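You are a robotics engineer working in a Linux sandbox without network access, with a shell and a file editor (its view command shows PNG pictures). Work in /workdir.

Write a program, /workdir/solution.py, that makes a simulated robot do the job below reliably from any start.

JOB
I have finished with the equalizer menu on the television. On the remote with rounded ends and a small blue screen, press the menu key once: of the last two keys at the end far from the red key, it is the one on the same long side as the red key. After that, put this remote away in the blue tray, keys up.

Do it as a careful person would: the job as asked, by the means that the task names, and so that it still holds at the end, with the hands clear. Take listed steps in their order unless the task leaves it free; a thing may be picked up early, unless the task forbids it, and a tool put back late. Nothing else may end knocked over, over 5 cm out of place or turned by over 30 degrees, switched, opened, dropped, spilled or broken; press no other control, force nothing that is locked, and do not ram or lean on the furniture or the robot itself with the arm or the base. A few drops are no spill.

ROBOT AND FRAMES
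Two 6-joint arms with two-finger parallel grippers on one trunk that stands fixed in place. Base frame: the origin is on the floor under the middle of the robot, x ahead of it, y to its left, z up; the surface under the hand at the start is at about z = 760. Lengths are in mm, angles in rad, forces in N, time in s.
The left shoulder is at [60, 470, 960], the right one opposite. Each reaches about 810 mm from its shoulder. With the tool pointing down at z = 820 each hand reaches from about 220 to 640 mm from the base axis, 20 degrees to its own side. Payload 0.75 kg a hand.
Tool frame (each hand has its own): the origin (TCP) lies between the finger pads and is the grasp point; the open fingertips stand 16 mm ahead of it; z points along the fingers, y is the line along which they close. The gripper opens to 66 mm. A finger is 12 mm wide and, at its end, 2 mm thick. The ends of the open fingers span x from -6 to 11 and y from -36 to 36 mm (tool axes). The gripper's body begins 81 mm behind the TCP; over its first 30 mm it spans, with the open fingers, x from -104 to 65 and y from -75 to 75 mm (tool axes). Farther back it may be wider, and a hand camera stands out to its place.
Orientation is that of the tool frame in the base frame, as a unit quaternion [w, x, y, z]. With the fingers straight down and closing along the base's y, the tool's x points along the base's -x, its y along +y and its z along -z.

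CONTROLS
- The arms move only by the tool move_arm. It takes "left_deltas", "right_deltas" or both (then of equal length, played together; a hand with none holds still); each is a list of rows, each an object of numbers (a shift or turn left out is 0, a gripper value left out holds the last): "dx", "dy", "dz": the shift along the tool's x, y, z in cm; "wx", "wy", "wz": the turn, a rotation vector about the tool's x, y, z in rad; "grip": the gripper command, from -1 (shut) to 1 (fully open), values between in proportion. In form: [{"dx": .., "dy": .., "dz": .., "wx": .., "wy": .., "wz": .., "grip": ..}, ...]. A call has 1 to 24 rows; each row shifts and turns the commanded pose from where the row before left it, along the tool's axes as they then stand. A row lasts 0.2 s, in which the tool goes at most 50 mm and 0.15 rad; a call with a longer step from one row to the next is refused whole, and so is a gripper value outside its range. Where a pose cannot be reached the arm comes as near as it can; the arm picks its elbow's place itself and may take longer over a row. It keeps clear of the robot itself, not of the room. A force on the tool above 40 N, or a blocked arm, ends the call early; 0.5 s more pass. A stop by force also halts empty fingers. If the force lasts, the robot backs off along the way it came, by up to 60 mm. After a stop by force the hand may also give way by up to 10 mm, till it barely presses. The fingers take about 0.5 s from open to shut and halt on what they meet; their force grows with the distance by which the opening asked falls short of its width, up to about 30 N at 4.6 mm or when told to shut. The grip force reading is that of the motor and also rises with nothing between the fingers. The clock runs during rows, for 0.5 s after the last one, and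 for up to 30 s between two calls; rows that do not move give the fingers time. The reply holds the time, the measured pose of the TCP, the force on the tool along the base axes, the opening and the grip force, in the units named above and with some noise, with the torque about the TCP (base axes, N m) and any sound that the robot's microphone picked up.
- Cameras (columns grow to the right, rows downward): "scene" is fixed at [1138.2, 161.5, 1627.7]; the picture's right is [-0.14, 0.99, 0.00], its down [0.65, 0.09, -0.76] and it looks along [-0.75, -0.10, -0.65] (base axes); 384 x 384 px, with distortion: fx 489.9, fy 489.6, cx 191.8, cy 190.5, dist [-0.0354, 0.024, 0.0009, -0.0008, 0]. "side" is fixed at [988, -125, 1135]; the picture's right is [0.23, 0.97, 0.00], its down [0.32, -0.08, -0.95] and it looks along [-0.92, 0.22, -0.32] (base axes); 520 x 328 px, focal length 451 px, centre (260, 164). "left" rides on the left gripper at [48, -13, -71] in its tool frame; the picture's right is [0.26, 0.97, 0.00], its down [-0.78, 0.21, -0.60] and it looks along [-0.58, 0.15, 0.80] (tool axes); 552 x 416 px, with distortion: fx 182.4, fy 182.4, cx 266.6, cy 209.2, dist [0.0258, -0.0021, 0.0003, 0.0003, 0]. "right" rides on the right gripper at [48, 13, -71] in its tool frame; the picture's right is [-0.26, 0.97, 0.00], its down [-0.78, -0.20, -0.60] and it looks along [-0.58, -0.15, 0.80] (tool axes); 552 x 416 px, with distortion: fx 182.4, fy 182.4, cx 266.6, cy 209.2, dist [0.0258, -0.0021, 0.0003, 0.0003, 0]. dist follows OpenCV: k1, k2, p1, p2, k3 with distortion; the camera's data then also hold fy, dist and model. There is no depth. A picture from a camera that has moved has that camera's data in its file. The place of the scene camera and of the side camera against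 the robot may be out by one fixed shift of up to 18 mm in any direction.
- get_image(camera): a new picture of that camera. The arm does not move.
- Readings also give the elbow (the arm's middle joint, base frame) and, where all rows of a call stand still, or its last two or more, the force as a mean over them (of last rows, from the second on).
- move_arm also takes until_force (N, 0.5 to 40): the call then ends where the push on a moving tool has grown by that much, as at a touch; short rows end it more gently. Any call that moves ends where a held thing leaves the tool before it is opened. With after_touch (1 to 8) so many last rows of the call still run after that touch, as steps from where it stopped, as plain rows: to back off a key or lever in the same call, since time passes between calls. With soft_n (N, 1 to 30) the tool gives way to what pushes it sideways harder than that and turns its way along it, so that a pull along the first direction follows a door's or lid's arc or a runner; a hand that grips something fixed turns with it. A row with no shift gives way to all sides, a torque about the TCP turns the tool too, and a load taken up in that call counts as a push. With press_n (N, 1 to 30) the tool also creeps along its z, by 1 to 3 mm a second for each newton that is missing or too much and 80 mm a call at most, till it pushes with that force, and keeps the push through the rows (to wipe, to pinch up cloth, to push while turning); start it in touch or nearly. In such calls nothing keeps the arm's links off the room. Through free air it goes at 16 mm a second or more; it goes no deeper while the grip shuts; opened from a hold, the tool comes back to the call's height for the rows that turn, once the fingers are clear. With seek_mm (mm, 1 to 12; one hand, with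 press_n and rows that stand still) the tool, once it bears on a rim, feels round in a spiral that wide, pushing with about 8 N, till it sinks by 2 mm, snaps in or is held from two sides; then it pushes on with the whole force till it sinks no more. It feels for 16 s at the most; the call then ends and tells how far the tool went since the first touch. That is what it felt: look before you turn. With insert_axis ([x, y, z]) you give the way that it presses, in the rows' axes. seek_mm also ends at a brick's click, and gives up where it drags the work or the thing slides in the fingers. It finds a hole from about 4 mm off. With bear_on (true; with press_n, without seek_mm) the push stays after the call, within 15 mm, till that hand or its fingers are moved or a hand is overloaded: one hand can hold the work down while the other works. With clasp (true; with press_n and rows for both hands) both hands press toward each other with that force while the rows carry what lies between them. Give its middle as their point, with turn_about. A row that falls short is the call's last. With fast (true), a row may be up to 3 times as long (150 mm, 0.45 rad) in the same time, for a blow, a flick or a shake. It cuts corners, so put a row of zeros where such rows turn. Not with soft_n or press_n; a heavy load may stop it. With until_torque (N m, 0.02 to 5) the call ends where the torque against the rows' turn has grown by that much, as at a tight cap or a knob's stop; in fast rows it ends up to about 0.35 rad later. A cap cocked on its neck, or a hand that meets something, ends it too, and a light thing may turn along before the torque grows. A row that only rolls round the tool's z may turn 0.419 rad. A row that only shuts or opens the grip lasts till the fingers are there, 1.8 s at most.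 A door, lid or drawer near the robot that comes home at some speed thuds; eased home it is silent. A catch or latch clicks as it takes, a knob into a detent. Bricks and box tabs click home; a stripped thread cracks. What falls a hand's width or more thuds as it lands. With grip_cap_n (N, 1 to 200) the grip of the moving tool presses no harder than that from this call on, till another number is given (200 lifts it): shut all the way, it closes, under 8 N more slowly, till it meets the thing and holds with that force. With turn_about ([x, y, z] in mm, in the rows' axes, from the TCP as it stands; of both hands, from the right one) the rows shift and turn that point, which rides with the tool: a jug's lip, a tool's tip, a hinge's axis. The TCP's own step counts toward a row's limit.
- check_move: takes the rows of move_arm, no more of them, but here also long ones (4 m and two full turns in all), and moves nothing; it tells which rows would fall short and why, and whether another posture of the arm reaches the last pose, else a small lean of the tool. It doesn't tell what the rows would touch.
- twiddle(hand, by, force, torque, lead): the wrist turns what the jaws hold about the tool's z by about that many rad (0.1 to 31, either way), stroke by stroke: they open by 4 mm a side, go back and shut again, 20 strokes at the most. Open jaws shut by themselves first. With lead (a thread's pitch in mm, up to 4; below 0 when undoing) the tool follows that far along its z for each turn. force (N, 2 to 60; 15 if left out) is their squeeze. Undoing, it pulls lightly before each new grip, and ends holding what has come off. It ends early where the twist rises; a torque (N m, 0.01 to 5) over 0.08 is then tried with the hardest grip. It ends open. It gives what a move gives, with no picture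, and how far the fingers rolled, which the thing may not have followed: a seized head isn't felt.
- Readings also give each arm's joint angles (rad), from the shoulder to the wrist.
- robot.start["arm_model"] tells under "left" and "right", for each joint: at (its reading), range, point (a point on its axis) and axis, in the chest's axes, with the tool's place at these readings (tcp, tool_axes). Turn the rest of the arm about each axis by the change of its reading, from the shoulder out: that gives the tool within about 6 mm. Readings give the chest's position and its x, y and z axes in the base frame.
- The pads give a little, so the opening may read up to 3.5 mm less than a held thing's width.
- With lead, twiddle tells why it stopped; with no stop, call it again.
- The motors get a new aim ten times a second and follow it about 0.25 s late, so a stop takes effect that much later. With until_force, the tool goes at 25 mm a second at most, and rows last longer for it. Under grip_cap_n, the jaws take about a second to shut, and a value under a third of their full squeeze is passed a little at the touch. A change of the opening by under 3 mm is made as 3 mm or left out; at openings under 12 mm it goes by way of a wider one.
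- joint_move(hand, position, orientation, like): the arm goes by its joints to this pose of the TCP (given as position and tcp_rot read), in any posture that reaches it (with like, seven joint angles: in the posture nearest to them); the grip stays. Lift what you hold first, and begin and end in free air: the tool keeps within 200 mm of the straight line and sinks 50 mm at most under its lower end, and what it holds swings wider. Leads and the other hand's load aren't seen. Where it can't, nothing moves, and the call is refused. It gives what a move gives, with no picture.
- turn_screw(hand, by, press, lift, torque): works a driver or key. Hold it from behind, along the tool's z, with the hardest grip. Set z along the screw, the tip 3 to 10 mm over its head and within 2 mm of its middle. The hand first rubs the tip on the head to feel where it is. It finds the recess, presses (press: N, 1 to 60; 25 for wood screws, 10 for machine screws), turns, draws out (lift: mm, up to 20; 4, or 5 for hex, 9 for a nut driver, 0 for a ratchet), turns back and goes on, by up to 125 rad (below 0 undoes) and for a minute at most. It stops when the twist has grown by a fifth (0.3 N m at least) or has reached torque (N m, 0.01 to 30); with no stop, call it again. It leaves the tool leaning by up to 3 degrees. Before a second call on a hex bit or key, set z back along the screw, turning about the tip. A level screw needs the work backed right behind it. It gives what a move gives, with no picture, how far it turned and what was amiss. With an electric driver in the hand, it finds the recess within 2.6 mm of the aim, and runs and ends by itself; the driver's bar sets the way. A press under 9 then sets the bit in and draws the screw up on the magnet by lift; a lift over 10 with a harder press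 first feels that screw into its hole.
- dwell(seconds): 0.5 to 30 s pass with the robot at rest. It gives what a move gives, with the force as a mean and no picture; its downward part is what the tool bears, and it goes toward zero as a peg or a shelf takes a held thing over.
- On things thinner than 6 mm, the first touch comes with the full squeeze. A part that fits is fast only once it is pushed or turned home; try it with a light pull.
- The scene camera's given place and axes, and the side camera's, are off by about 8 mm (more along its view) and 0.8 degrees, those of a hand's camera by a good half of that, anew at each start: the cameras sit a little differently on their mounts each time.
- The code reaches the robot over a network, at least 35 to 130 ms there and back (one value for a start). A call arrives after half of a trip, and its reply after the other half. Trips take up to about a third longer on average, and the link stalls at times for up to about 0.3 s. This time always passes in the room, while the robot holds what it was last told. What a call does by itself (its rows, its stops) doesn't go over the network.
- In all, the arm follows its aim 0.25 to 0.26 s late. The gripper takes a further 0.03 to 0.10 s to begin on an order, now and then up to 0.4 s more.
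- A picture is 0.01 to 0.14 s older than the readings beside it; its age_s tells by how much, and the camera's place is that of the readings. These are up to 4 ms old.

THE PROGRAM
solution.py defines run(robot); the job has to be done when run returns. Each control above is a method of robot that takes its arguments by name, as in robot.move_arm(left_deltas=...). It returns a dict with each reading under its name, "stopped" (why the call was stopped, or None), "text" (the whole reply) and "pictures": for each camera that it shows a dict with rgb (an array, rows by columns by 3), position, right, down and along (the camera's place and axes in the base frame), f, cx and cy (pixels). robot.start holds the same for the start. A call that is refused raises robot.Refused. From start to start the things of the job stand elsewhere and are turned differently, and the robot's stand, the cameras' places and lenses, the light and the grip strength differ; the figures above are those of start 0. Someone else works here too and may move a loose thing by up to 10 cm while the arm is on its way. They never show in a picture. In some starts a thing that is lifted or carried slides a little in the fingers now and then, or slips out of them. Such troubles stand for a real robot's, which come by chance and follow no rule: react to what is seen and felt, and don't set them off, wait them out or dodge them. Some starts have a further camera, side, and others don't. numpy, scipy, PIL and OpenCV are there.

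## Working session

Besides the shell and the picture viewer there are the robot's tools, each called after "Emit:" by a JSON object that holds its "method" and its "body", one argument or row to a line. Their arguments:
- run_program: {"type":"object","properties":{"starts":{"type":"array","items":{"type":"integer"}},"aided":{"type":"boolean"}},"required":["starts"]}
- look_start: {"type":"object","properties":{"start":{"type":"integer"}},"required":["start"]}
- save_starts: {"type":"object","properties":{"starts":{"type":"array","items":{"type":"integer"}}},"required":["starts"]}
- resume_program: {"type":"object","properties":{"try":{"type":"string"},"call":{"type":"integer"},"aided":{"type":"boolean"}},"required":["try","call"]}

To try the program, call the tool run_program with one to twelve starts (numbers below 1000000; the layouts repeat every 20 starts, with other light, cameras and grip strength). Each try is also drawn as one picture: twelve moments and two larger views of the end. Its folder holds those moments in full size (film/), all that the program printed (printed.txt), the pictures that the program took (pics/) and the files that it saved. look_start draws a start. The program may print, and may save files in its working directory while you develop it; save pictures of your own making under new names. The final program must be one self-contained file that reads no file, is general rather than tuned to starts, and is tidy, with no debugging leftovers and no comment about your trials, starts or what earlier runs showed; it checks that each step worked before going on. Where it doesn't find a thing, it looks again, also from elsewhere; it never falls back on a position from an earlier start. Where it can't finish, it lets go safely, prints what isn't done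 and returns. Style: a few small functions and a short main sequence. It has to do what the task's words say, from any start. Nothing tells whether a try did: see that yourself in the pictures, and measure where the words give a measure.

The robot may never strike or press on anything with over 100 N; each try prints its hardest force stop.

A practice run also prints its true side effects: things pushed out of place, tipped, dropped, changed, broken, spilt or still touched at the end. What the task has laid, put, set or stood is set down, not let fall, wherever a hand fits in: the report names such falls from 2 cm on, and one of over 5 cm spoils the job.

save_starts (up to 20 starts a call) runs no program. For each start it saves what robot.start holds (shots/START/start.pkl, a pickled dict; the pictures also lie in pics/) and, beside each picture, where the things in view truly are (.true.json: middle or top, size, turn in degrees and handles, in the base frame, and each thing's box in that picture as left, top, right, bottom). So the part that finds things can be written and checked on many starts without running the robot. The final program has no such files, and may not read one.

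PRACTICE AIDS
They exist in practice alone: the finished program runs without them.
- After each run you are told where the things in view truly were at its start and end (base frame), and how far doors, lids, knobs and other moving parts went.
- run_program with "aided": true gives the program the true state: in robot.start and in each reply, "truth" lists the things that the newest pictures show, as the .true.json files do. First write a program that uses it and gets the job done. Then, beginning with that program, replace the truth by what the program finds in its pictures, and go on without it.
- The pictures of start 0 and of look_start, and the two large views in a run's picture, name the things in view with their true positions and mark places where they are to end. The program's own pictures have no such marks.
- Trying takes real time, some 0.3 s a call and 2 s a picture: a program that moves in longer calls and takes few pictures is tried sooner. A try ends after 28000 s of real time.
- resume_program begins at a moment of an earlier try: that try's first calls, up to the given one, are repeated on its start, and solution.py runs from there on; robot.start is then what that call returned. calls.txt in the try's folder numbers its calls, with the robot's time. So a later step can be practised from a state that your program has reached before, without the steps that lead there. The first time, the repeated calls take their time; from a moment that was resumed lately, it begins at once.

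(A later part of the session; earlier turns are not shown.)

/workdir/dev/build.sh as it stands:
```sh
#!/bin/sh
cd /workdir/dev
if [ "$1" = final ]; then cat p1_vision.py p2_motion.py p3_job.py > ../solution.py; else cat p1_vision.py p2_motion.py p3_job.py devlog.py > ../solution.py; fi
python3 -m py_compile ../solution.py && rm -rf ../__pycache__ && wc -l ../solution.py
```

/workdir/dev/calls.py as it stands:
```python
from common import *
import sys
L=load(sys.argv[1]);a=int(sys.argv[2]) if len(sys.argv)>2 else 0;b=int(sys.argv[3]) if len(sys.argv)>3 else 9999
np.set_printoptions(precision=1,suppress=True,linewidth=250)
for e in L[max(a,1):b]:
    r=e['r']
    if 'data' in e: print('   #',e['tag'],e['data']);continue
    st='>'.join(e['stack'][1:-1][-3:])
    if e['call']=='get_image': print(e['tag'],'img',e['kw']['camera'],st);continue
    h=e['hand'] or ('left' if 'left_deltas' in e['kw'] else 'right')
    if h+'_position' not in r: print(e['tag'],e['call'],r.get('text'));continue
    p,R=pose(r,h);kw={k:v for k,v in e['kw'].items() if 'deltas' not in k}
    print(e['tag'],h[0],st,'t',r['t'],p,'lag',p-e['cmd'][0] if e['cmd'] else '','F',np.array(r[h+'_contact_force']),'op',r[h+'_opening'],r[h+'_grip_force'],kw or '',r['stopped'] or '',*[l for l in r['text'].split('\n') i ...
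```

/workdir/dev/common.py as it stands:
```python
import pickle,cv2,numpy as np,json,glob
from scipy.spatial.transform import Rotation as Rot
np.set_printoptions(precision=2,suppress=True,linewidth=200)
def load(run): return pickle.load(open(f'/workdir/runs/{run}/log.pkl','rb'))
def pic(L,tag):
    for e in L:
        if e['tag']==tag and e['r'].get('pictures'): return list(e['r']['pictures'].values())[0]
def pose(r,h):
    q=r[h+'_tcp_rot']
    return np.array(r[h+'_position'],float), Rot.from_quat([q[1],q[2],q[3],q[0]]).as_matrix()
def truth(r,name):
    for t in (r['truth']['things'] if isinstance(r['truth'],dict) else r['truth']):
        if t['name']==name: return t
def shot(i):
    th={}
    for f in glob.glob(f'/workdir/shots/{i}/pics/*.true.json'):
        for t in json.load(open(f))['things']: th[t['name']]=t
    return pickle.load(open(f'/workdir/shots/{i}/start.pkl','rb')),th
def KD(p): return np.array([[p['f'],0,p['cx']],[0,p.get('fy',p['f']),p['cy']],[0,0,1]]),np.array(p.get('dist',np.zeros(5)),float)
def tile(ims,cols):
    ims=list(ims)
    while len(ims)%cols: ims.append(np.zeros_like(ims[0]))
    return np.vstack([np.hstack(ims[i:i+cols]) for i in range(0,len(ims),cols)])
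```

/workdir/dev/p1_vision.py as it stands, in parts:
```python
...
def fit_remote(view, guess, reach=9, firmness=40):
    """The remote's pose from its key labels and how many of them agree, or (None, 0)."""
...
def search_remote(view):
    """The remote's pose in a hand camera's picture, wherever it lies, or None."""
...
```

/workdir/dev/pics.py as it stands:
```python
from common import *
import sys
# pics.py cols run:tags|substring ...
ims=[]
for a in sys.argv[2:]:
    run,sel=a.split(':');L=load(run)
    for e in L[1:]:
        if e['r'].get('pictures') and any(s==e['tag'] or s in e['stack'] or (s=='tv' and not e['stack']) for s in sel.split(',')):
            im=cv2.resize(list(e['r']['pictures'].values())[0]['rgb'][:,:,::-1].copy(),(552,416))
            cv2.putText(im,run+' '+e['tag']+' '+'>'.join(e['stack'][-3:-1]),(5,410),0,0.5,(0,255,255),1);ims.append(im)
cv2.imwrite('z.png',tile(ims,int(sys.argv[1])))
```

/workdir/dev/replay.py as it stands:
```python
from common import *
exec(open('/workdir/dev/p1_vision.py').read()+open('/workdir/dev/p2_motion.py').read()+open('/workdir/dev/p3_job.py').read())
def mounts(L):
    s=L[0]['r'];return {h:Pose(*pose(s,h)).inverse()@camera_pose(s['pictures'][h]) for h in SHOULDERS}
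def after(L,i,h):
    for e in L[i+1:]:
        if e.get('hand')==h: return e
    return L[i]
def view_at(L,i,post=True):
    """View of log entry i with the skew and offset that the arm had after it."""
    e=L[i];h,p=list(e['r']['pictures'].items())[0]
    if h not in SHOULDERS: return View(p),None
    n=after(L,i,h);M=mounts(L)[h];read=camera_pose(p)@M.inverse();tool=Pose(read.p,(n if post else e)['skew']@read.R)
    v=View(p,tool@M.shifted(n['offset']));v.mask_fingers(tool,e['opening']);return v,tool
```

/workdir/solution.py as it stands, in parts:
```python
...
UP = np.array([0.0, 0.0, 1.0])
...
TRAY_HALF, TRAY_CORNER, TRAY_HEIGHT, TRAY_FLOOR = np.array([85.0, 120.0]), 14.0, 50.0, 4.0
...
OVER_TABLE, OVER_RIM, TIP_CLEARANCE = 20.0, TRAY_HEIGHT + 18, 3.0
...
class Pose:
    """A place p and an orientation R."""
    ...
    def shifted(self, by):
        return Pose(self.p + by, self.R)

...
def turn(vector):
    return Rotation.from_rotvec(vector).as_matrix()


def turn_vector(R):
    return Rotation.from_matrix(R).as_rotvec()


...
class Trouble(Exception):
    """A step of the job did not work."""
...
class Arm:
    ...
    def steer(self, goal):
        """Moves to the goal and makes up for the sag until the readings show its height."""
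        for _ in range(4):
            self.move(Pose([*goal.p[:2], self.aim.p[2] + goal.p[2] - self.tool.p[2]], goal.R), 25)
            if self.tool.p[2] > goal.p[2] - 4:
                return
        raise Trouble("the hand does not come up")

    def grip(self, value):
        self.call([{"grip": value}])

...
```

View /workdir/dev/z.png

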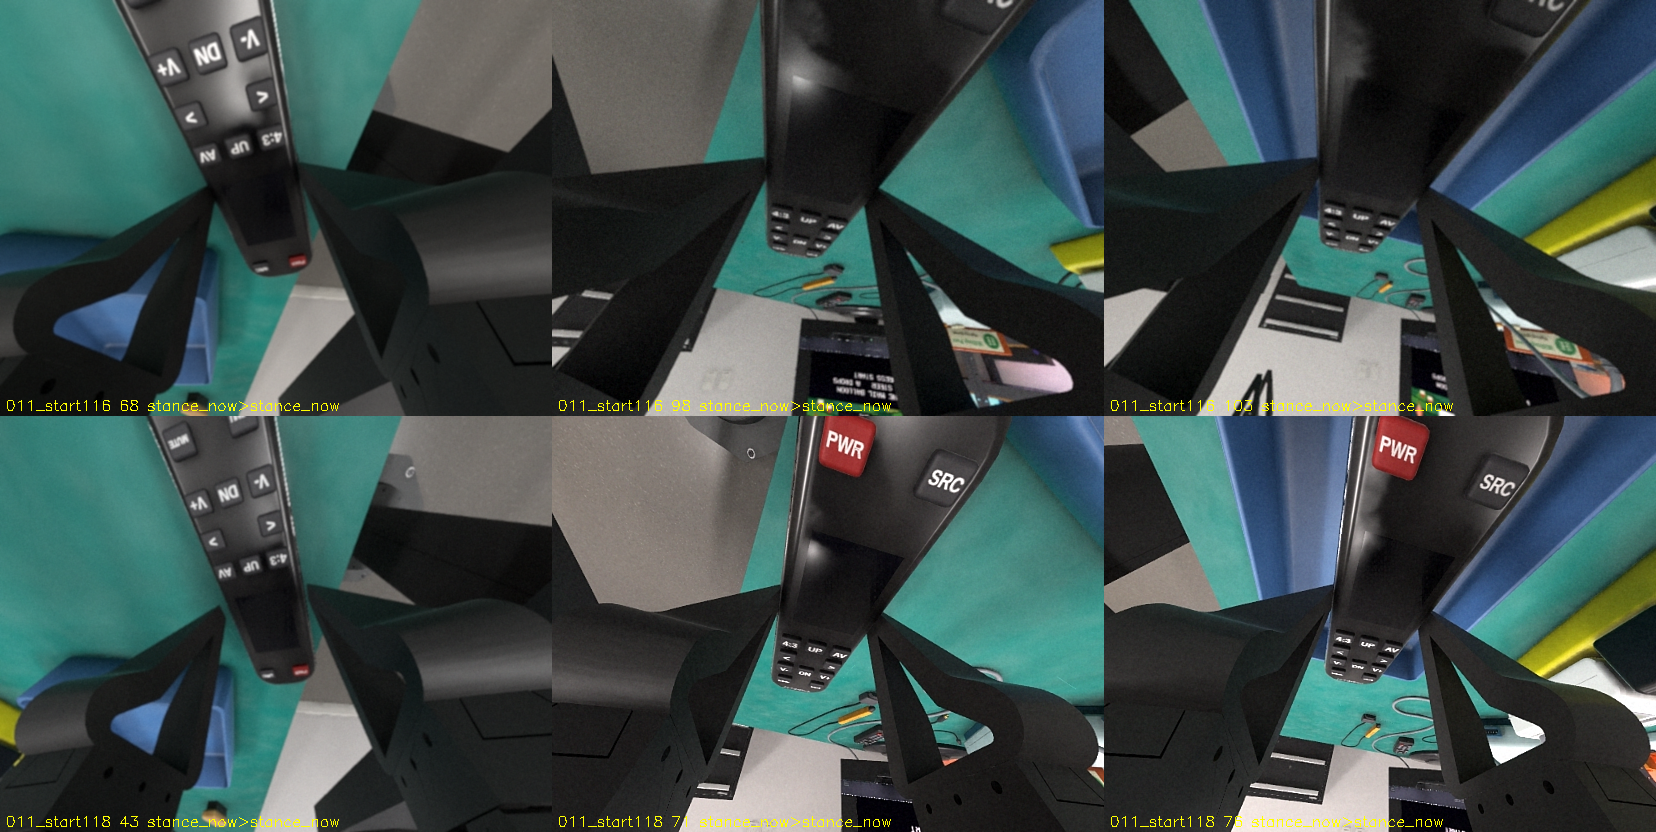

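```bash
cd /workdir/dev; cat > drop.py <<'E'

# ---- drop probe
_real_place_in_tray = place_in_tray; _DROPPED = []
def place_in_tray(arm, stance, remote, tray):
    place = _real_place_in_tray(arm, stance, remote, tray)
    if arm.holding and not _DROPPED:
        _DROPPED.append(1)
        share = _SHARES[int(round(arm.robot.start['right_position'][0])) % len(_SHARES)]
        goal = (place @ stance).shifted((OVER_RIM - TRAY_FLOOR) * UP); t = arm.tool
        arm.steer(Pose(t.p + share * (goal.p - t.p), turn(share * turn_vector(goal.R @ t.R.T)) @ t.R))
        arm.grip(0.62); arm.grip(-1.0)
        raise Trouble('dropped at %.2f' % share)
    return place
E
python3 -c "
from common import *
for i in range(20): print(i,int(round(shot(i)[0]['right_position'][0]))%4,end='; ')"; ./build.sh; (cat drop.py; echo '_SHARES=[0.3,0.45,0.6,1.0]; _TV=False') >> ../solution.py
```

```text
0 2; 1 0; 2 1; 3 0; 4 2; 5 1; 6 0; 7 3; 8 2; 9 2; 10 3; 11 1; 12 0; 13 0; 14 2; 15 1; 16 2; 17 0; 18 0; 19 2; 918 ../solution.py
```

Emit:
{"method": "run_program", "body": {
  "starts": [1,9,7,11,12,14]
}}

```text
start 1: the program ran to its end; ended at 310 s after 196 calls; force stops 0; side effects: universal remote was let fall 4 cm into its place; picture: runs/012_start1/film.png
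truly, at the start (base frame, mm): universal remote menu key middle [341.0, -120.0, 779.0], slid to -0.0 (shut 0.0, open 1.0); universal remote middle [339.0, -55.0, 769.0], turned 14.0 degrees; blue parts tray top [380.0, 180.0, 764.0], turned 0.0 degrees; universal remote quieter key middle [335.0, -101.0, 779.0], slid to -0.0 (shut 0.0, open 1.0); universal remote down key middle [349.0, -98.0, 779.0], slid to -0.0 (shut 0.0, open 1.0); universal remote mute key middle [367.0, -114.0, 779.0], slid to -0.0 (shut 0.0, open 1.0); universal remote left key middle [331.0, -86.0, 779.0], slid to -0.0 (shut 0.0, open 1.0); universal remote louder key middle [364.0, -94.0, 779.0], slid to -0.0 (shut 0.0, open 1.0); universal remote right key middle [360.0, -79.0, 779.0], slid to -0.0 (shut 0.0, open 1.0); universal remote aspect key middle [327.0, -70.0, 779.0], slid to -0.0 (shut 0.0, open 1.0); universal remote up key middle [342.0, -67.0, 779.0], slid to -0.0 (shut 0.0, open 1.0); parts tray middle [380.0, 180.0, 785.0], turned 0.0 degrees; universal remote av key middle [356.0, -63.0, 779.0], slid to -0.0 (shut 0.0, open 1.0); universal remote power key middle [309.0, 12.0, 779.0], slid to -0.0 (shut 0.0, open 1.0); universal remote source key middle [335.0, 18.0, 779.0], slid to -0.0 (shut 0.0, open 1.0); power adapter middle [598.0, 203.0, 811.0], turned -78.0 degrees
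truly, at the end (base frame, mm): universal remote menu key middle [310.0, -69.0, 787.0], slid to -0.0 (shut 0.0, open 1.0); universal remote middle [321.0, -5.0, 798.0], turned 1.0 degrees; blue parts tray top [380.0, 180.0, 764.0], turned 0.0 degrees; light pen cord middle [499.0, -507.0, 763.0]; parts tray middle [380.0, 180.0, 785.0], turned 0.0 degrees; light pen middle [526.0, -345.0, 767.0], turned -90.0 degrees; power board switch middle [565.0, 373.0, 796.0], turned to 12.0 degrees (shut -12.0, open 12.0); universal remote source key middle [333.0, 61.0, 830.0], slid to -0.0 (shut 0.0, open 1.0); universal remote power key middle [307.0, 60.0, 830.0], slid to -0.0 (shut 0.0, open 1.0); television remote seven key middle [645.0, -432.0, 779.0], slid to -0.0 (shut 0.0, open 1.0); television remote four key middle [642.0, -419.0, 779.0], slid to -0.0 (shut 0.0, open 1.0); television remote one key middle [638.0, -405.0, 779.0], slid to -0.0 (shut 0.0, open 1.0); television remote aspect key middle [653.0, -465.0, 779.0], slid to -0.0 (shut 0.0, open 1.0); television remote power key middle [637.0, -390.0, 779.0], slid to -0.0 (shut 0.0, open 1.0); television volume up key middle [702.0, -668.0, 980.0], slid to -0.0 (shut 0.0, open 2.0); television remote eight key middle [660.0, -429.0, 779.0], slid to -0.0 (shut 0.0, open 1.0)
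truly, parts that move: universal remote menu key slides from 0 (shut) to 1 (open) mm: -0 at the start, -0 to -0 on the way, -0 at the end; universal remote quieter key slides from 0 (shut) to 1 (open) mm: -0 at the start, -0 to -0 on the way, -0 at the end; universal remote down key slides from 0 (shut) to 1 (open) mm: -0 at the start, -0 to -0 on the way, -0 at the end; universal remote mute key slides from 0 (shut) to 1 (open) mm: -0 at the start, -0 to -0 on the way, -0 at the end; universal remote left key slides from 0 (shut) to 1 (open) mm: -0 at the start, -0 to -0 on the way, -0 at the end; universal remote louder key slides from 0 (shut) to 1 (open) mm: -0 at the start, -0 to -0 on the way, -0 at the end; universal remote right key slides from 0 (shut) to 1 (open) mm: -0 at the start, -0 to -0 on the way, -0 at the end; universal remote aspect key slides from 0 (shut) to 1 (open) mm: -0 at the start, -0 to -0 on the way, -0 at the end
Trying again: dropped at 0.30
Trying again: the remote is nowhere to be seen with its keys up
Trying again: the remote is out of reach
Trying again: the remote is nowhere to be seen with its keys up
Trying again: the remote is nowhere to be seen with its keys up
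Trying again: the remote is out of reach
Trying again: the remote is out of reach
Trying again: the remote is out of reach
Trying again: the remote is out of reach
Trying again: the remote is out of reach
Not done: the menu key is pressed, but the remote does not lie in the tray.

start 9: the program ran to its end; ended at 84 s after 77 calls; force stops 0; side effects: none; picture: runs/012_start9/film.png
truly, at the start (base frame, mm): universal remote menu key middle [367.0, -136.0, 779.0], slid to -0.0 (shut 0.0, open 1.0); universal remote middle [359.0, -71.0, 769.0], turned 18.0 degrees; blue parts tray top [380.0, 180.0, 764.0], turned 0.0 degrees; parts tray middle [380.0, 180.0, 785.0], turned 0.0 degrees; universal remote source key middle [349.0, 1.0, 779.0], slid to -0.0 (shut 0.0, open 1.0); universal remote power key middle [324.0, -7.0, 779.0], slid to -0.0 (shut 0.0, open 1.0); universal remote quieter key middle [358.0, -118.0, 779.0], slid to -0.0 (shut 0.0, open 1.0); universal remote left key middle [353.0, -102.0, 779.0], slid to -0.0 (shut 0.0, open 1.0); universal remote down key middle [373.0, -113.0, 779.0], slid to -0.0 (shut 0.0, open 1.0); universal remote aspect key middle [348.0, -87.0, 779.0], slid to -0.0 (shut 0.0, open 1.0); universal remote mute key middle [391.0, -128.0, 779.0], slid to -0.0 (shut 0.0, open 1.0); universal remote louder key middle [387.0, -108.0, 779.0], slid to -0.0 (shut 0.0, open 1.0); universal remote up key middle [363.0, -82.0, 779.0], slid to -0.0 (shut 0.0, open 1.0); universal remote right key middle [382.0, -93.0, 779.0], slid to -0.0 (shut 0.0, open 1.0); universal remote av key middle [377.0, -78.0, 779.0], slid to -0.0 (shut 0.0, open 1.0); television plug middle [629.0, 76.0, 857.0], turned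 -78.0 degrees
truly, at the end (base frame, mm): universal remote menu key middle [380.0, 110.0, 783.0], slid to -0.0 (shut 0.0, open 1.0); universal remote middle [392.0, 174.0, 773.0], turned 1.0 degrees; blue parts tray top [380.0, 180.0, 764.0], turned 0.0 degrees; universal remote aspect key middle [377.0, 162.0, 783.0], slid to -0.0 (shut 0.0, open 1.0); universal remote up key middle [392.0, 162.0, 783.0], slid to -0.0 (shut 0.0, open 1.0); universal remote av key middle [407.0, 162.0, 783.0], slid to -0.0 (shut 0.0, open 1.0); universal remote left key middle [377.0, 146.0, 783.0], slid to -0.0 (shut 0.0, open 1.0); universal remote right key middle [407.0, 146.0, 783.0], slid to -0.0 (shut 0.0, open 1.0); parts tray middle [380.0, 180.0, 785.0], turned 0.0 degrees; universal remote quieter key middle [378.0, 130.0, 783.0], slid to -0.0 (shut 0.0, open 1.0); universal remote down key middle [393.0, 130.0, 783.0], slid to -0.0 (shut 0.0, open 1.0); universal remote louder key middle [408.0, 130.0, 783.0], slid to -0.0 (shut 0.0, open 1.0); universal remote power key middle [377.0, 246.0, 783.0], slid to -0.0 (shut 0.0, open 1.0); universal remote source key middle [403.0, 246.0, 783.0], slid to -0.0 (shut 0.0, open 1.0); universal remote mute key middle [406.0, 110.0, 783.0], slid to -0.0 (shut 0.0, open 1.0); power adapter middle [598.0, 203.0, 811.0], turned -78.0 degrees
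truly, parts that move: universal remote menu key slides from 0 (shut) to 1 (open) mm: -0 at the start, -0 to -0 on the way, -0 at the end; universal remote source key slides from 0 (shut) to 1 (open) mm: -0 at the start, -0 to -0 on the way, -0 at the end; universal remote power key slides from 0 (shut) to 1 (open) mm: -0 at the start, -0 to -0 on the way, -0 at the end; universal remote quieter key slides from 0 (shut) to 1 (open) mm: -0 at the start, -0 to -0 on the way, -0 at the end; universal remote left key slides from 0 (shut) to 1 (open) mm: -0 at the start, -0 to -0 on the way, -0 at the end; universal remote down key slides from 0 (shut) to 1 (open) mm: -0 at the start, -0 to -0 on the way, -0 at the end; universal remote aspect key slides from 0 (shut) to 1 (open) mm: -0 at the start, -0 to -0 on the way, -0 at the end; universal remote mute key slides from 0 (shut) to 1 (open) mm: -0 at the start, -0 to -0 on the way, -0 at the end
Trying again: dropped at 0.60
Done: the menu key is pressed once and the remote lies in the tray.

start 7: the program ran to its end; ended at 46 s after 45 calls; force stops 0; side effects: remote was dropped, not set down; universal remote was let fall 6 cm into its place; picture: runs/012_start7/film.png
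truly, at the start (base frame, mm): universal remote menu key middle [377.0, -85.0, 779.0], slid to -0.0 (shut 0.0, open 1.0); universal remote middle [386.0, -20.0, 769.0], turned 4.0 degrees; blue parts tray top [380.0, 230.0, 764.0], turned 0.0 degrees; universal remote quieter key middle [374.0, -65.0, 779.0], slid to -0.0 (shut 0.0, open 1.0); universal remote left key middle [373.0, -49.0, 779.0], slid to -0.0 (shut 0.0, open 1.0); universal remote aspect key middle [372.0, -33.0, 779.0], slid to -0.0 (shut 0.0, open 1.0); universal remote down key middle [389.0, -64.0, 779.0], slid to -0.0 (shut 0.0, open 1.0); universal remote up key middle [387.0, -32.0, 779.0], slid to -0.0 (shut 0.0, open 1.0); universal remote louder key middle [404.0, -63.0, 779.0], slid to -0.0 (shut 0.0, open 1.0); universal remote right key middle [403.0, -47.0, 779.0], slid to -0.0 (shut 0.0, open 1.0); universal remote mute key middle [403.0, -83.0, 779.0], slid to -0.0 (shut 0.0, open 1.0); universal remote av key middle [402.0, -31.0, 779.0], slid to -0.0 (shut 0.0, open 1.0); universal remote power key middle [369.0, 51.0, 779.0], slid to -0.0 (shut 0.0, open 1.0); universal remote source key middle [395.0, 53.0, 779.0], slid to -0.0 (shut 0.0, open 1.0); parts tray middle [380.0, 230.0, 785.0], turned 0.0 degrees; light pen plug middle [486.0, -199.0, 767.0], turned 0.0 degrees
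truly, at the end (base frame, mm): universal remote menu key middle [365.0, 160.0, 783.0], slid to -0.0 (shut 0.0, open 1.0); universal remote middle [379.0, 223.0, 773.0], turned -1.0 degrees; blue parts tray top [380.0, 230.0, 764.0], turned 0.0 degrees; universal remote up key middle [379.0, 211.0, 783.0], slid to -0.0 (shut 0.0, open 1.0); universal remote av key middle [394.0, 211.0, 783.0], slid to -0.0 (shut 0.0, open 1.0); universal remote aspect key middle [364.0, 212.0, 783.0], slid to -0.0 (shut 0.0, open 1.0); universal remote right key middle [393.0, 195.0, 783.0], slid to -0.0 (shut 0.0, open 1.0); universal remote left key middle [363.0, 196.0, 783.0], slid to -0.0 (shut 0.0, open 1.0); parts tray middle [380.0, 230.0, 785.0], turned 0.0 degrees; universal remote source key middle [393.0, 295.0, 783.0], slid to -0.0 (shut 0.0, open 1.0); universal remote power key middle [367.0, 296.0, 783.0], slid to -0.0 (shut 0.0, open 1.0); universal remote down key middle [378.0, 179.0, 783.0], slid to -0.0 (shut 0.0, open 1.0); universal remote louder key middle [393.0, 179.0, 783.0], slid to -0.0 (shut 0.0, open 1.0); universal remote quieter key middle [363.0, 180.0, 783.0], slid to -0.0 (shut 0.0, open 1.0); universal remote mute key middle [391.0, 159.0, 783.0], slid to -0.0 (shut 0.0, open 1.0); power adapter middle [598.0, 254.0, 811.0], turned -78.0 degrees
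truly, parts that move: universal remote menu key slides from 0 (shut) to 1 (open) mm: -0 at the start, -0 to -0 on the way, -0 at the end; universal remote quieter key slides from 0 (shut) to 1 (open) mm: -0 at the start, -0 to -0 on the way, -0 at the end; universal remote left key slides from 0 (shut) to 1 (open) mm: -0 at the start, -0 to -0 on the way, -0 at the end; universal remote aspect key slides from 0 (shut) to 1 (open) mm: -0 at the start, -0 to -0 on the way, -0 at the end; universal remote down key slides from 0 (shut) to 1 (open) mm: -0 at the start, -0 to -0 on the way, -0 at the end; universal remote up key slides from 0 (shut) to 1 (open) mm: -0 at the start, -0 to -0 on the way, -0 at the end; universal remote louder key slides from 0 (shut) to 1 (open) mm: -0 at the start, -0 to -0 on the way, -0 at the end; universal remote right key slides from 0 (shut) to 1 (open) mm: -0 at the start, -0 to -0 on the way, -0 at the end
Trying again: dropped at 1.00
Done: the menu key is pressed once and the remote lies in the tray.

start 11: the program ran to its end; ended at 147 s after 119 calls; force stops 0; side effects: none; picture: runs/012_start11/film.png
truly, at the start (base frame, mm): universal remote menu key middle [437.0, -180.0, 779.0], slid to -0.0 (shut 0.0, open 1.0); universal remote middle [402.0, -125.0, 769.0], turned 44.0 degrees; blue parts tray top [430.0, 130.0, 764.0], turned 0.0 degrees; universal remote left key middle [411.0, -156.0, 779.0], slid to -0.0 (shut 0.0, open 1.0); universal remote quieter key middle [422.0, -167.0, 779.0], slid to -0.0 (shut 0.0, open 1.0); universal remote aspect key middle [400.0, -144.0, 779.0], slid to -0.0 (shut 0.0, open 1.0); universal remote down key middle [433.0, -157.0, 779.0], slid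 to -0.0 (shut 0.0, open 1.0); universal remote up key middle [410.0, -134.0, 779.0], slid to -0.0 (shut 0.0, open 1.0); universal remote right key middle [432.0, -135.0, 779.0], slid to -0.0 (shut 0.0, open 1.0); universal remote louder key middle [443.0, -146.0, 779.0], slid to -0.0 (shut 0.0, open 1.0); universal remote av key middle [421.0, -123.0, 779.0], slid to -0.0 (shut 0.0, open 1.0); universal remote mute key middle [456.0, -162.0, 779.0], slid to -0.0 (shut 0.0, open 1.0); universal remote power key middle [342.0, -83.0, 779.0], slid to -0.0 (shut 0.0, open 1.0); universal remote source key middle [361.0, -64.0, 779.0], slid to -0.0 (shut 0.0, open 1.0); light pen plug middle [536.0, -299.0, 767.0], turned 0.0 degrees; parts tray middle [430.0, 130.0, 785.0], turned 0.0 degrees
truly, at the end (base frame, mm): universal remote menu key middle [428.0, 60.0, 783.0], slid to -0.0 (shut 0.0, open 1.0); universal remote middle [440.0, 125.0, 773.0], turned 1.0 degrees; blue parts tray top [430.0, 130.0, 764.0], turned 0.0 degrees; universal remote up key middle [440.0, 113.0, 783.0], slid to -0.0 (shut 0.0, open 1.0); universal remote aspect key middle [425.0, 112.0, 783.0], slid to -0.0 (shut 0.0, open 1.0); universal remote power key middle [425.0, 196.0, 783.0], slid to -0.0 (shut 0.0, open 1.0); universal remote av key middle [455.0, 113.0, 783.0], slid to -0.0 (shut 0.0, open 1.0); universal remote source key middle [451.0, 197.0, 783.0], slid to -0.0 (shut 0.0, open 1.0); parts tray middle [430.0, 130.0, 785.0], turned 0.0 degrees; universal remote left key middle [425.0, 96.0, 783.0], slid to -0.0 (shut 0.0, open 1.0); universal remote right key middle [455.0, 97.0, 783.0], slid to -0.0 (shut 0.0, open 1.0); universal remote down key middle [441.0, 81.0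, 783.0], slid to -0.0 (shut 0.0, open 1.0); universal remote quieter key middle [426.0, 80.0, 783.0], slid to -0.0 (shut 0.0, open 1.0); universal remote louder key middle [456.0, 81.0, 783.0], slid to -0.0 (shut 0.0, open 1.0); universal remote mute key middle [454.0, 61.0, 783.0], slid to -0.0 (shut 0.0, open 1.0); power adapter middle [648.0, 153.0, 811.0], turned -78.0 degrees
truly, parts that move: universal remote menu key slides from 0 (shut) to 1 (open) mm: -0 at the start, -0 to -0 on the way, -0 at the end; universal remote left key slides from 0 (shut) to 1 (open) mm: -0 at the start, -0 to -0 on the way, -0 at the end; universal remote quieter key slides from 0 (shut) to 1 (open) mm: -0 at the start, -0 to -0 on the way, -0 at the end; universal remote aspect key slides from 0 (shut) to 1 (open) mm: -0 at the start, -0 to -0 on the way, -0 at the end; universal remote down key slides from 0 (shut) to 1 (open) mm: -0 at the start, -0 to -0 on the way, -0 at the end; universal remote up key slides from 0 (shut) to 1 (open) mm: -0 at the start, -0 to -0 on the way, -0 at the end; universal remote right key slides from 0 (shut) to 1 (open) mm: -0 at the start, -0 to -0 on the way, -0 at the end; universal remote louder key slides from 0 (shut) to 1 (open) mm: -0 at the start, -0 to -0 on the way, -0 at the end
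Trying again: dropped at 0.45
Done: the menu key is pressed once and the remote lies in the tray.

start 12: the program ran to its end; ended at 105 s after 102 calls; force stops 0; side effects: none; picture: runs/012_start12/film.png
truly, at the start (base frame, mm): universal remote menu key middle [449.0, -194.0, 779.0], slid to -0.0 (shut 0.0, open 1.0); universal remote middle [466.0, -131.0, 769.0], turned -3.0 degrees; blue parts tray top [430.0, 130.0, 764.0], turned 0.0 degrees; universal remote quieter key middle [449.0, -174.0, 779.0], slid to -0.0 (shut 0.0, open 1.0); universal remote left key middle [449.0, -158.0, 779.0], slid to -0.0 (shut 0.0, open 1.0); universal remote aspect key middle [450.0, -142.0, 779.0], slid to -0.0 (shut 0.0, open 1.0); universal remote down key middle [464.0, -175.0, 779.0], slid to -0.0 (shut 0.0, open 1.0); universal remote mute key middle [475.0, -196.0, 779.0], slid to -0.0 (shut 0.0, open 1.0); universal remote up key middle [465.0, -143.0, 779.0], slid to -0.0 (shut 0.0, open 1.0); universal remote louder key middle [478.0, -176.0, 779.0], slid to -0.0 (shut 0.0, open 1.0); parts tray middle [430.0, 130.0, 785.0], turned 0.0 degrees; universal remote right key middle [479.0, -160.0, 779.0], slid to -0.0 (shut 0.0, open 1.0); universal remote av key middle [480.0, -144.0, 779.0], slid to -0.0 (shut 0.0, open 1.0); universal remote power key middle [457.0, -58.0, 779.0], slid to -0.0 (shut 0.0, open 1.0); universal remote source key middle [483.0, -60.0, 779.0], slid to -0.0 (shut 0.0, open 1.0); light pen plug middle [536.0, -299.0, 767.0], turned 0.0 degrees
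truly, at the end (base frame, mm): universal remote menu key middle [429.0, 74.0, 783.0], slid to -0.0 (shut 0.0, open 1.0); universal remote middle [443.0, 138.0, 773.0], turned -1.0 degrees; blue parts tray top [436.0, 144.0, 764.0], turned -1.0 degrees; universal remote up key middle [443.0, 126.0, 783.0], slid to -0.0 (shut 0.0, open 1.0); universal remote aspect key middle [428.0, 126.0, 783.0], slid to -0.0 (shut 0.0, open 1.0); universal remote av key middle [458.0, 125.0, 783.0], slid to -0.0 (shut 0.0, open 1.0); universal remote power key middle [430.0, 210.0, 783.0], slid to -0.0 (shut 0.0, open 1.0); parts tray middle [436.0, 144.0, 785.0], turned -1.0 degrees; universal remote source key middle [456.0, 209.0, 783.0], slid to -0.0 (shut 0.0, open 1.0); universal remote left key middle [427.0, 110.0, 783.0], slid to -0.0 (shut 0.0, open 1.0); universal remote right key middle [457.0, 109.0, 783.0], slid to -0.0 (shut 0.0, open 1.0); universal remote down key middle [442.0, 94.0, 783.0], slid to -0.0 (shut 0.0, open 1.0); universal remote quieter key middle [427.0, 94.0, 783.0], slid to -0.0 (shut 0.0, open 1.0); universal remote louder key middle [457.0, 93.0, 783.0], slid to -0.0 (shut 0.0, open 1.0); universal remote mute key middle [455.0, 73.0, 783.0], slid to -0.0 (shut 0.0, open 1.0); power adapter middle [648.0, 153.0, 811.0], turned -78.0 degrees
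truly, parts that move: universal remote menu key slides from 0 (shut) to 1 (open) mm: -0 at the start, -0 to -0 on the way, -0 at the end; universal remote quieter key slides from 0 (shut) to 1 (open) mm: -0 at the start, -0 to -0 on the way, -0 at the end; universal remote left key slides from 0 (shut) to 1 (open) mm: -0 at the start, -0 to -0 on the way, -0 at the end; universal remote aspect key slides from 0 (shut) to 1 (open) mm: -0 at the start, -0 to -0 on the way, -0 at the end; universal remote down key slides from 0 (shut) to 1 (open) mm: -0 at the start, -0 to -0 on the way, -0 at the end; universal remote mute key slides from 0 (shut) to 1 (open) mm: -0 at the start, -0 to -0 on the way, -0 at the end; universal remote up key slides from 0 (shut) to 1 (open) mm: -0 at the start, -0 to -0 on the way, -0 at the end; universal remote louder key slides from 0 (shut) to 1 (open) mm: -0 at the start, -0 to -0 on the way, -0 at the end
Trying again: dropped at 0.30
Done: the menu key is pressed once and the remote lies in the tray.

start 14: the program ran to its end; ended at 128 s after 116 calls; force stops 0; side effects: remote was dropped, not set down; universal remote was let fall 6 cm into its place; picture: runs/012_start14/film.png
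truly, at the start (base frame, mm): universal remote menu key middle [393.0, -138.0, 779.0], slid to -0.0 (shut 0.0, open 1.0); universal remote middle [450.0, -106.0, 769.0], turned -49.0 degrees; blue parts tray top [430.0, 130.0, 764.0], turned 0.0 degrees; parts tray middle [430.0, 130.0, 785.0], turned 0.0 degrees; universal remote mute key middle [410.0, -158.0, 779.0], slid to -0.0 (shut 0.0, open 1.0); universal remote louder key middle [427.0, -146.0, 779.0], slid to -0.0 (shut 0.0, open 1.0); universal remote down key middle [417.0, -135.0, 779.0], slid to -0.0 (shut 0.0, open 1.0); universal remote quieter key middle [407.0, -124.0, 779.0], slid to -0.0 (shut 0.0, open 1.0); universal remote right key middle [439.0, -136.0, 779.0], slid to -0.0 (shut 0.0, open 1.0); universal remote left key middle [419.0, -113.0, 779.0], slid to -0.0 (shut 0.0, open 1.0); universal remote av key middle [451.0, -125.0, 779.0], slid to -0.0 (shut 0.0, open 1.0); universal remote up key middle [441.0, -114.0, 779.0], slid to -0.0 (shut 0.0, open 1.0); universal remote aspect key middle [431.0, -103.0, 779.0], slid to -0.0 (shut 0.0, open 1.0); universal remote power key middle [496.0, -49.0, 779.0], slid to -0.0 (shut 0.0, open 1.0); universal remote source key middle [513.0, -68.0, 779.0], slid to -0.0 (shut 0.0, open 1.0); light pen plug middle [536.0, -299.0, 767.0], turned 0.0 degrees
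truly, at the end (base frame, mm): universal remote menu key middle [383.0, 42.0, 783.0], slid to -0.0 (shut 0.0, open 1.0); universal remote middle [392.0, 107.0, 773.0], turned 4.0 degrees; blue parts tray top [429.0, 129.0, 764.0], turned 0.0 degrees; universal remote up key middle [393.0, 95.0, 783.0], slid to -0.0 (shut 0.0, open 1.0); universal remote aspect key middle [378.0, 94.0, 783.0], slid to -0.0 (shut 0.0, open 1.0); universal remote av key middle [408.0, 96.0, 783.0], slid to -0.0 (shut 0.0, open 1.0); universal remote left key middle [379.0, 78.0, 783.0], slid to -0.0 (shut 0.0, open 1.0); universal remote right key middle [409.0, 80.0, 783.0], slid to -0.0 (shut 0.0, open 1.0); universal remote power key middle [374.0, 178.0, 783.0], slid to -0.0 (shut 0.0, open 1.0); universal remote source key middle [400.0, 179.0, 783.0], slid to -0.0 (shut 0.0, open 1.0); universal remote down key middle [395.0, 63.0, 783.0], slid to -0.0 (shut 0.0, open 1.0); universal remote quieter key middle [380.0, 62.0, 783.0], slid to -0.0 (shut 0.0, open 1.0); parts tray middle [429.0, 129.0, 785.0], turned 0.0 degrees; universal remote louder key middle [410.0, 64.0, 783.0], slid to -0.0 (shut 0.0, open 1.0); universal remote mute key middle [409.0, 44.0, 783.0], slid to -0.0 (shut 0.0, open 1.0); power adapter middle [648.0, 153.0, 811.0], turned -78.0 degrees
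truly, parts that move: universal remote menu key slides from 0 (shut) to 1 (open) mm: -0 at the start, -0 to -0 on the way, -0 at the end; universal remote mute key slides from 0 (shut) to 1 (open) mm: -0 at the start, -0 to -0 on the way, -0 at the end; universal remote louder key slides from 0 (shut) to 1 (open) mm: -0 at the start, -0 to -0 on the way, -0 at the end; universal remote down key slides from 0 (shut) to 1 (open) mm: -0 at the start, -0 to -0 on the way, -0 at the end; universal remote quieter key slides from 0 (shut) to 1 (open) mm: -0 at the start, -0 to -0 on the way, -0 at the end; universal remote right key slides from 0 (shut) to 1 (open) mm: -0 at the start, -0 to -0 on the way, -0 at the end; universal remote left key slides from 0 (shut) to 1 (open) mm: -0 at the start, -0 to -0 on the way, -0 at the end; universal remote av key slides from 0 (shut) to 1 (open) mm: -0 at the start, -0 to -0 on the way, -0 at the end
Trying again: stopped in row 7 (right hand): the held thing left the tool; the commanded pose is now the measured one
Trying again: stopped in row 7 (right hand): the held thing left the tool; the commanded pose is now the measured one
Trying again: dropped at 0.60
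Trying again: stopped in row 2 (left hand): the held thing left the tool; the commanded pose is now the measured one
Done: the menu key is pressed once and the remote lies in the tray.
```

```bash
cd /workdir/dev; python3 calls.py 012_start14 36 130 | grep -E "grip t|stopped in row . \(\w+ hand\): the held|steer" | cut -c1-140 | head -30; cat > t12.py <<'E'
from replay import *
import sys,time
np.set_printoptions(precision=1,suppress=True)
for a in sys.argv[1:]:
    run,lo,hi=a.split(':');L=load(run)
    for i,e in enumerate(L):
        if not int(lo)<=i<int(hi) or e.get('call')!='get_image' or not e['stack'] or 'close_in' in e['stack']: continue
        v,tool=view_at(L,i,False)
        if tool is None: continue
        t0=time.time();R=search_remote(v)
        print(run,i,e['hand'][0],e['stack'][-3],tool.p,R and (R.p,np.degrees(Rotation.from_matrix(R.R).as_euler('ZXY')),fit_remote(v,R)[1]),round(time.time()-t0,1))
E
python3 t12.py 012_start1:44:110; python3 calls.py 012_start1 44 62 | grep img
```

```text
40 r hand_over>pick_up>grip t 40.7 [ 458.3 -106.4  779.3] lag [2.5 2.4 7. ] F [-0.7 -0.3  6. ] op 49.7 33.4  
41 r steer>move>play t 41.4 [ 455.9 -108.1  779.8] lag [ -1.4  -1.2 -12.9] F [ 4.4  4.3 -6.3] op 49.7 32.8  
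42 r steer>move>play t 42.2 [ 451.8 -111.4  789.1] lag [ -5.5  -4.5 -23.5] F [ 1.5  1.8 -9.4] op 49.5 33.1  
43 r steer>move>play t 43.0 [ 451.7 -111.7  799. ] lag [ -5.6  -4.8 -24.2] F [-4.  -2.9 -9.5] op 49.5 33.2  
44 r steer>move>play t 45.3 [372.6 -91.2 812.3] lag [ 50.4 -13.1 -11.8] F [1.8 4.1 0.9] op 0.0 25.7  stopped in row 7 (right hand): the held
46 r let_go>withdraw>grip t 47.9 [371.3 -91.6 908.2] lag [ -1.5  -3.3 -11.8] F [ 2.5  1.7 -6.4] op 66.1 0.1  
65 r hand_over>pick_up>grip t 63.5 [ 415.4 -101.6  778.6] lag [0.8 3.3 7.6] F [ 0.2 -0.8  5.4] op 49.3 32.8  
66 r steer>move>play t 64.3 [ 411.  -104.8  780.4] lag [ -2.8  -2.6 -12.1] F [-5.1 -5.3 -6.5] op 49.3 32.9  
67 r steer>move>play t 65.0 [ 408.5 -106.5  792.5] lag [ -5.3  -4.3 -19.7] F [ -3.1  -2.6 -10.4] op 49.3 33.4  
68 r steer>move>play t 65.8 [ 408.8 -106.   801.1] lag [ -5.   -3.8 -18.6] F [ -1.   -0.8 -10.3] op 49.3 33.4  
69 r steer>move>play t 68.6 [317.8 -83.9 811.1] lag [ 0.8 -0.  -8.4] F [-3.8 -5.  -1.4] op 0.0 22.9  stopped in row 7 (right hand): the held
71 r let_go>withdraw>grip t 71.2 [317.3 -83.7 907.2] lag [ -1.3  -1.5 -12.8] F [ 2.6  2.7 -5.9] op 65.5 0.0  
92 l carry_to_tray>pick_up>grip t 91.2 [338.6 -75.2 784. ] lag [4.2 1.  1.2] F [-11.3  22.5   3.7] op 49.5 33.0  
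93 l steer>move>play t 92.3 [335.7 -67.3 820.2] lag [ -1.3   7.4 -30.9] F [  2.5  -4.1 -10. ] op 49.5 33.5  
94 l steer>move>play t 93.3 [336.9 -68.4 851.2] lag [ -0.1   6.3 -32. ] F [  0.2   0.5 -11.2] op 49.3 33.0  
97 l steer>move>play t 95.7 [395.2  58.5 860.7] lag [  1.7   0.8 -19.8] F [ 15.4 -15.8  -7.3] op 49.3 32.7  
98 l carry_to_tray>place_in_tray>grip t 97.0 [395.6  58.3 864.6] lag [  2.1   0.6 -15.9] F [ 12.2 -12.5  -5.1] op 53.5 0.0  
99 l carry_to_tray>place_in_tray>grip t 98.0 [395.5  58.6 864.7] lag [  2.    0.9 -15.8] F [ 6.1 -5.7 -5.1] op 0.0 23.7  
101 l let_go>withdraw>grip t 100.1 [392.5  70.7 902.4] lag [ -1.7   1.1 -17.6] F [-1.5 -0.1 -8.9] op 66.1 0.1  
125 l carry_to_tray>pick_up>grip t 123.2 [392.9 112.7 808.5] lag [3.5 1.3 5.9] F [-8.   8.9  6.5] op 49.5 32.3  
126 l steer>move>play t 124.4 [389.1 116.  849.6] lag [ -3.3   5.1 -21.7] F [ -0.1   0.2 -10.7] op 49.5 33.4  
127 l steer>move>play t 126.0 [391.9 114.3 880.5] lag [ -0.5   3.4 -18.3] F [ 7.3 -6.7  3.1] op 0.0 22.1  stopped in row 2 (left hand): the 
129 l let_go>withdraw>grip t 128.1 [389.  123.6 906. ] lag [ -2.8  -0.1 -14. ] F [-1.3 -0.2 -8.7] op 66.1 0.0  
012_start1 50 l find_remote [345.1  34.4 905.1] None 1.9
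012_start1 51 r find_remote [ 329.4 -329.  1009.5] None 2.1
012_start1 55 r find_remote [ 279.1  -56.1 1013. ] None 3.0
012_start1 57 r find_remote [ 427.7 -441.9 1006.1] None 1.9
012_start1 59 r find_remote [ 400.8 -148.2 1015.1] None 1.8
012_start1 61 r find_remote [ 430.8 -496.  1004.4] None 2.2
012_start1 63 r find_remote [ 300.6 -103.5 1012.9] None 2.7
012_start1 65 r find_remote [ 430.1 -179.2 1014.3] None 1.5
012_start1 68 l find_remote [ 298.5  103.7 1015.5] None 2.3
012_start1 70 l find_remote [ 427.6  179.6 1014. ] None 1.6
012_start1 73 r find_remote [ 303.2 -328.4 1007.9] None 2.1
012_start1 75 r find_remote [ 426.7 -326.4 1011. ] None 2.3
012_start1 78 l find_remote [ 300.9  332.3 1006.3] None 1.4
012_start1 80 l find_remote [ 424.1  332.1 1012.5] None 1.6
012_start1 81 r find_remote [ 331.9 -325.8 1006.9] None 1.8
012_start1 82 l find_remote [ 425.2  332.2 1012.7] None 1.7
012_start1 86 r find_remote [ 429.3 -442.  1012.2] None 2.0
012_start1 88 r find_remote [ 281.   -52.3 1011.4] None 2.7
012_start1 90 r find_remote [ 428.3 -486.8 1010.5] None 2.1
012_start1 92 r find_remote [ 426.6 -401.5 1012.3] None 2.4
012_start1 94 r find_remote [ 298.1 -102.4 1012.7] None 2.6
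012_start1 96 r find_remote [ 427.7 -177.3 1014. ] None 1.3
012_start1 99 l find_remote [ 300.5  104.2 1015.9] None 2.4
012_start1 101 l find_remote [ 428.   183.3 1014.7] None 1.3
012_start1 104 r find_remote [ 303.3 -328.  1010.5] None 2.3
012_start1 106 r find_remote [ 428.2 -328.6 1013.8] (array([ 697.2, -456.6,  748.4]), array([-162.9,   -7. ,    9.6]), 9) 1.0
012_start1 109 l find_remote [ 327.1  330.  1008.2] None 1.6
50 img left put_away>find_remote>see_remote
51 img right put_away>find_remote>see_remote
52 img scene persist>put_away>find_remote
55 img right put_away>find_remote>see_remote
57 img right put_away>find_remote>see_remote
59 img right put_away>find_remote>see_remote
61 img right put_away>find_remote>see_remote
```

```bash
cd /workdir/dev; python3 pics.py 3 012_start1:50,55,63,68,106,52
```

```text
(no output)
```

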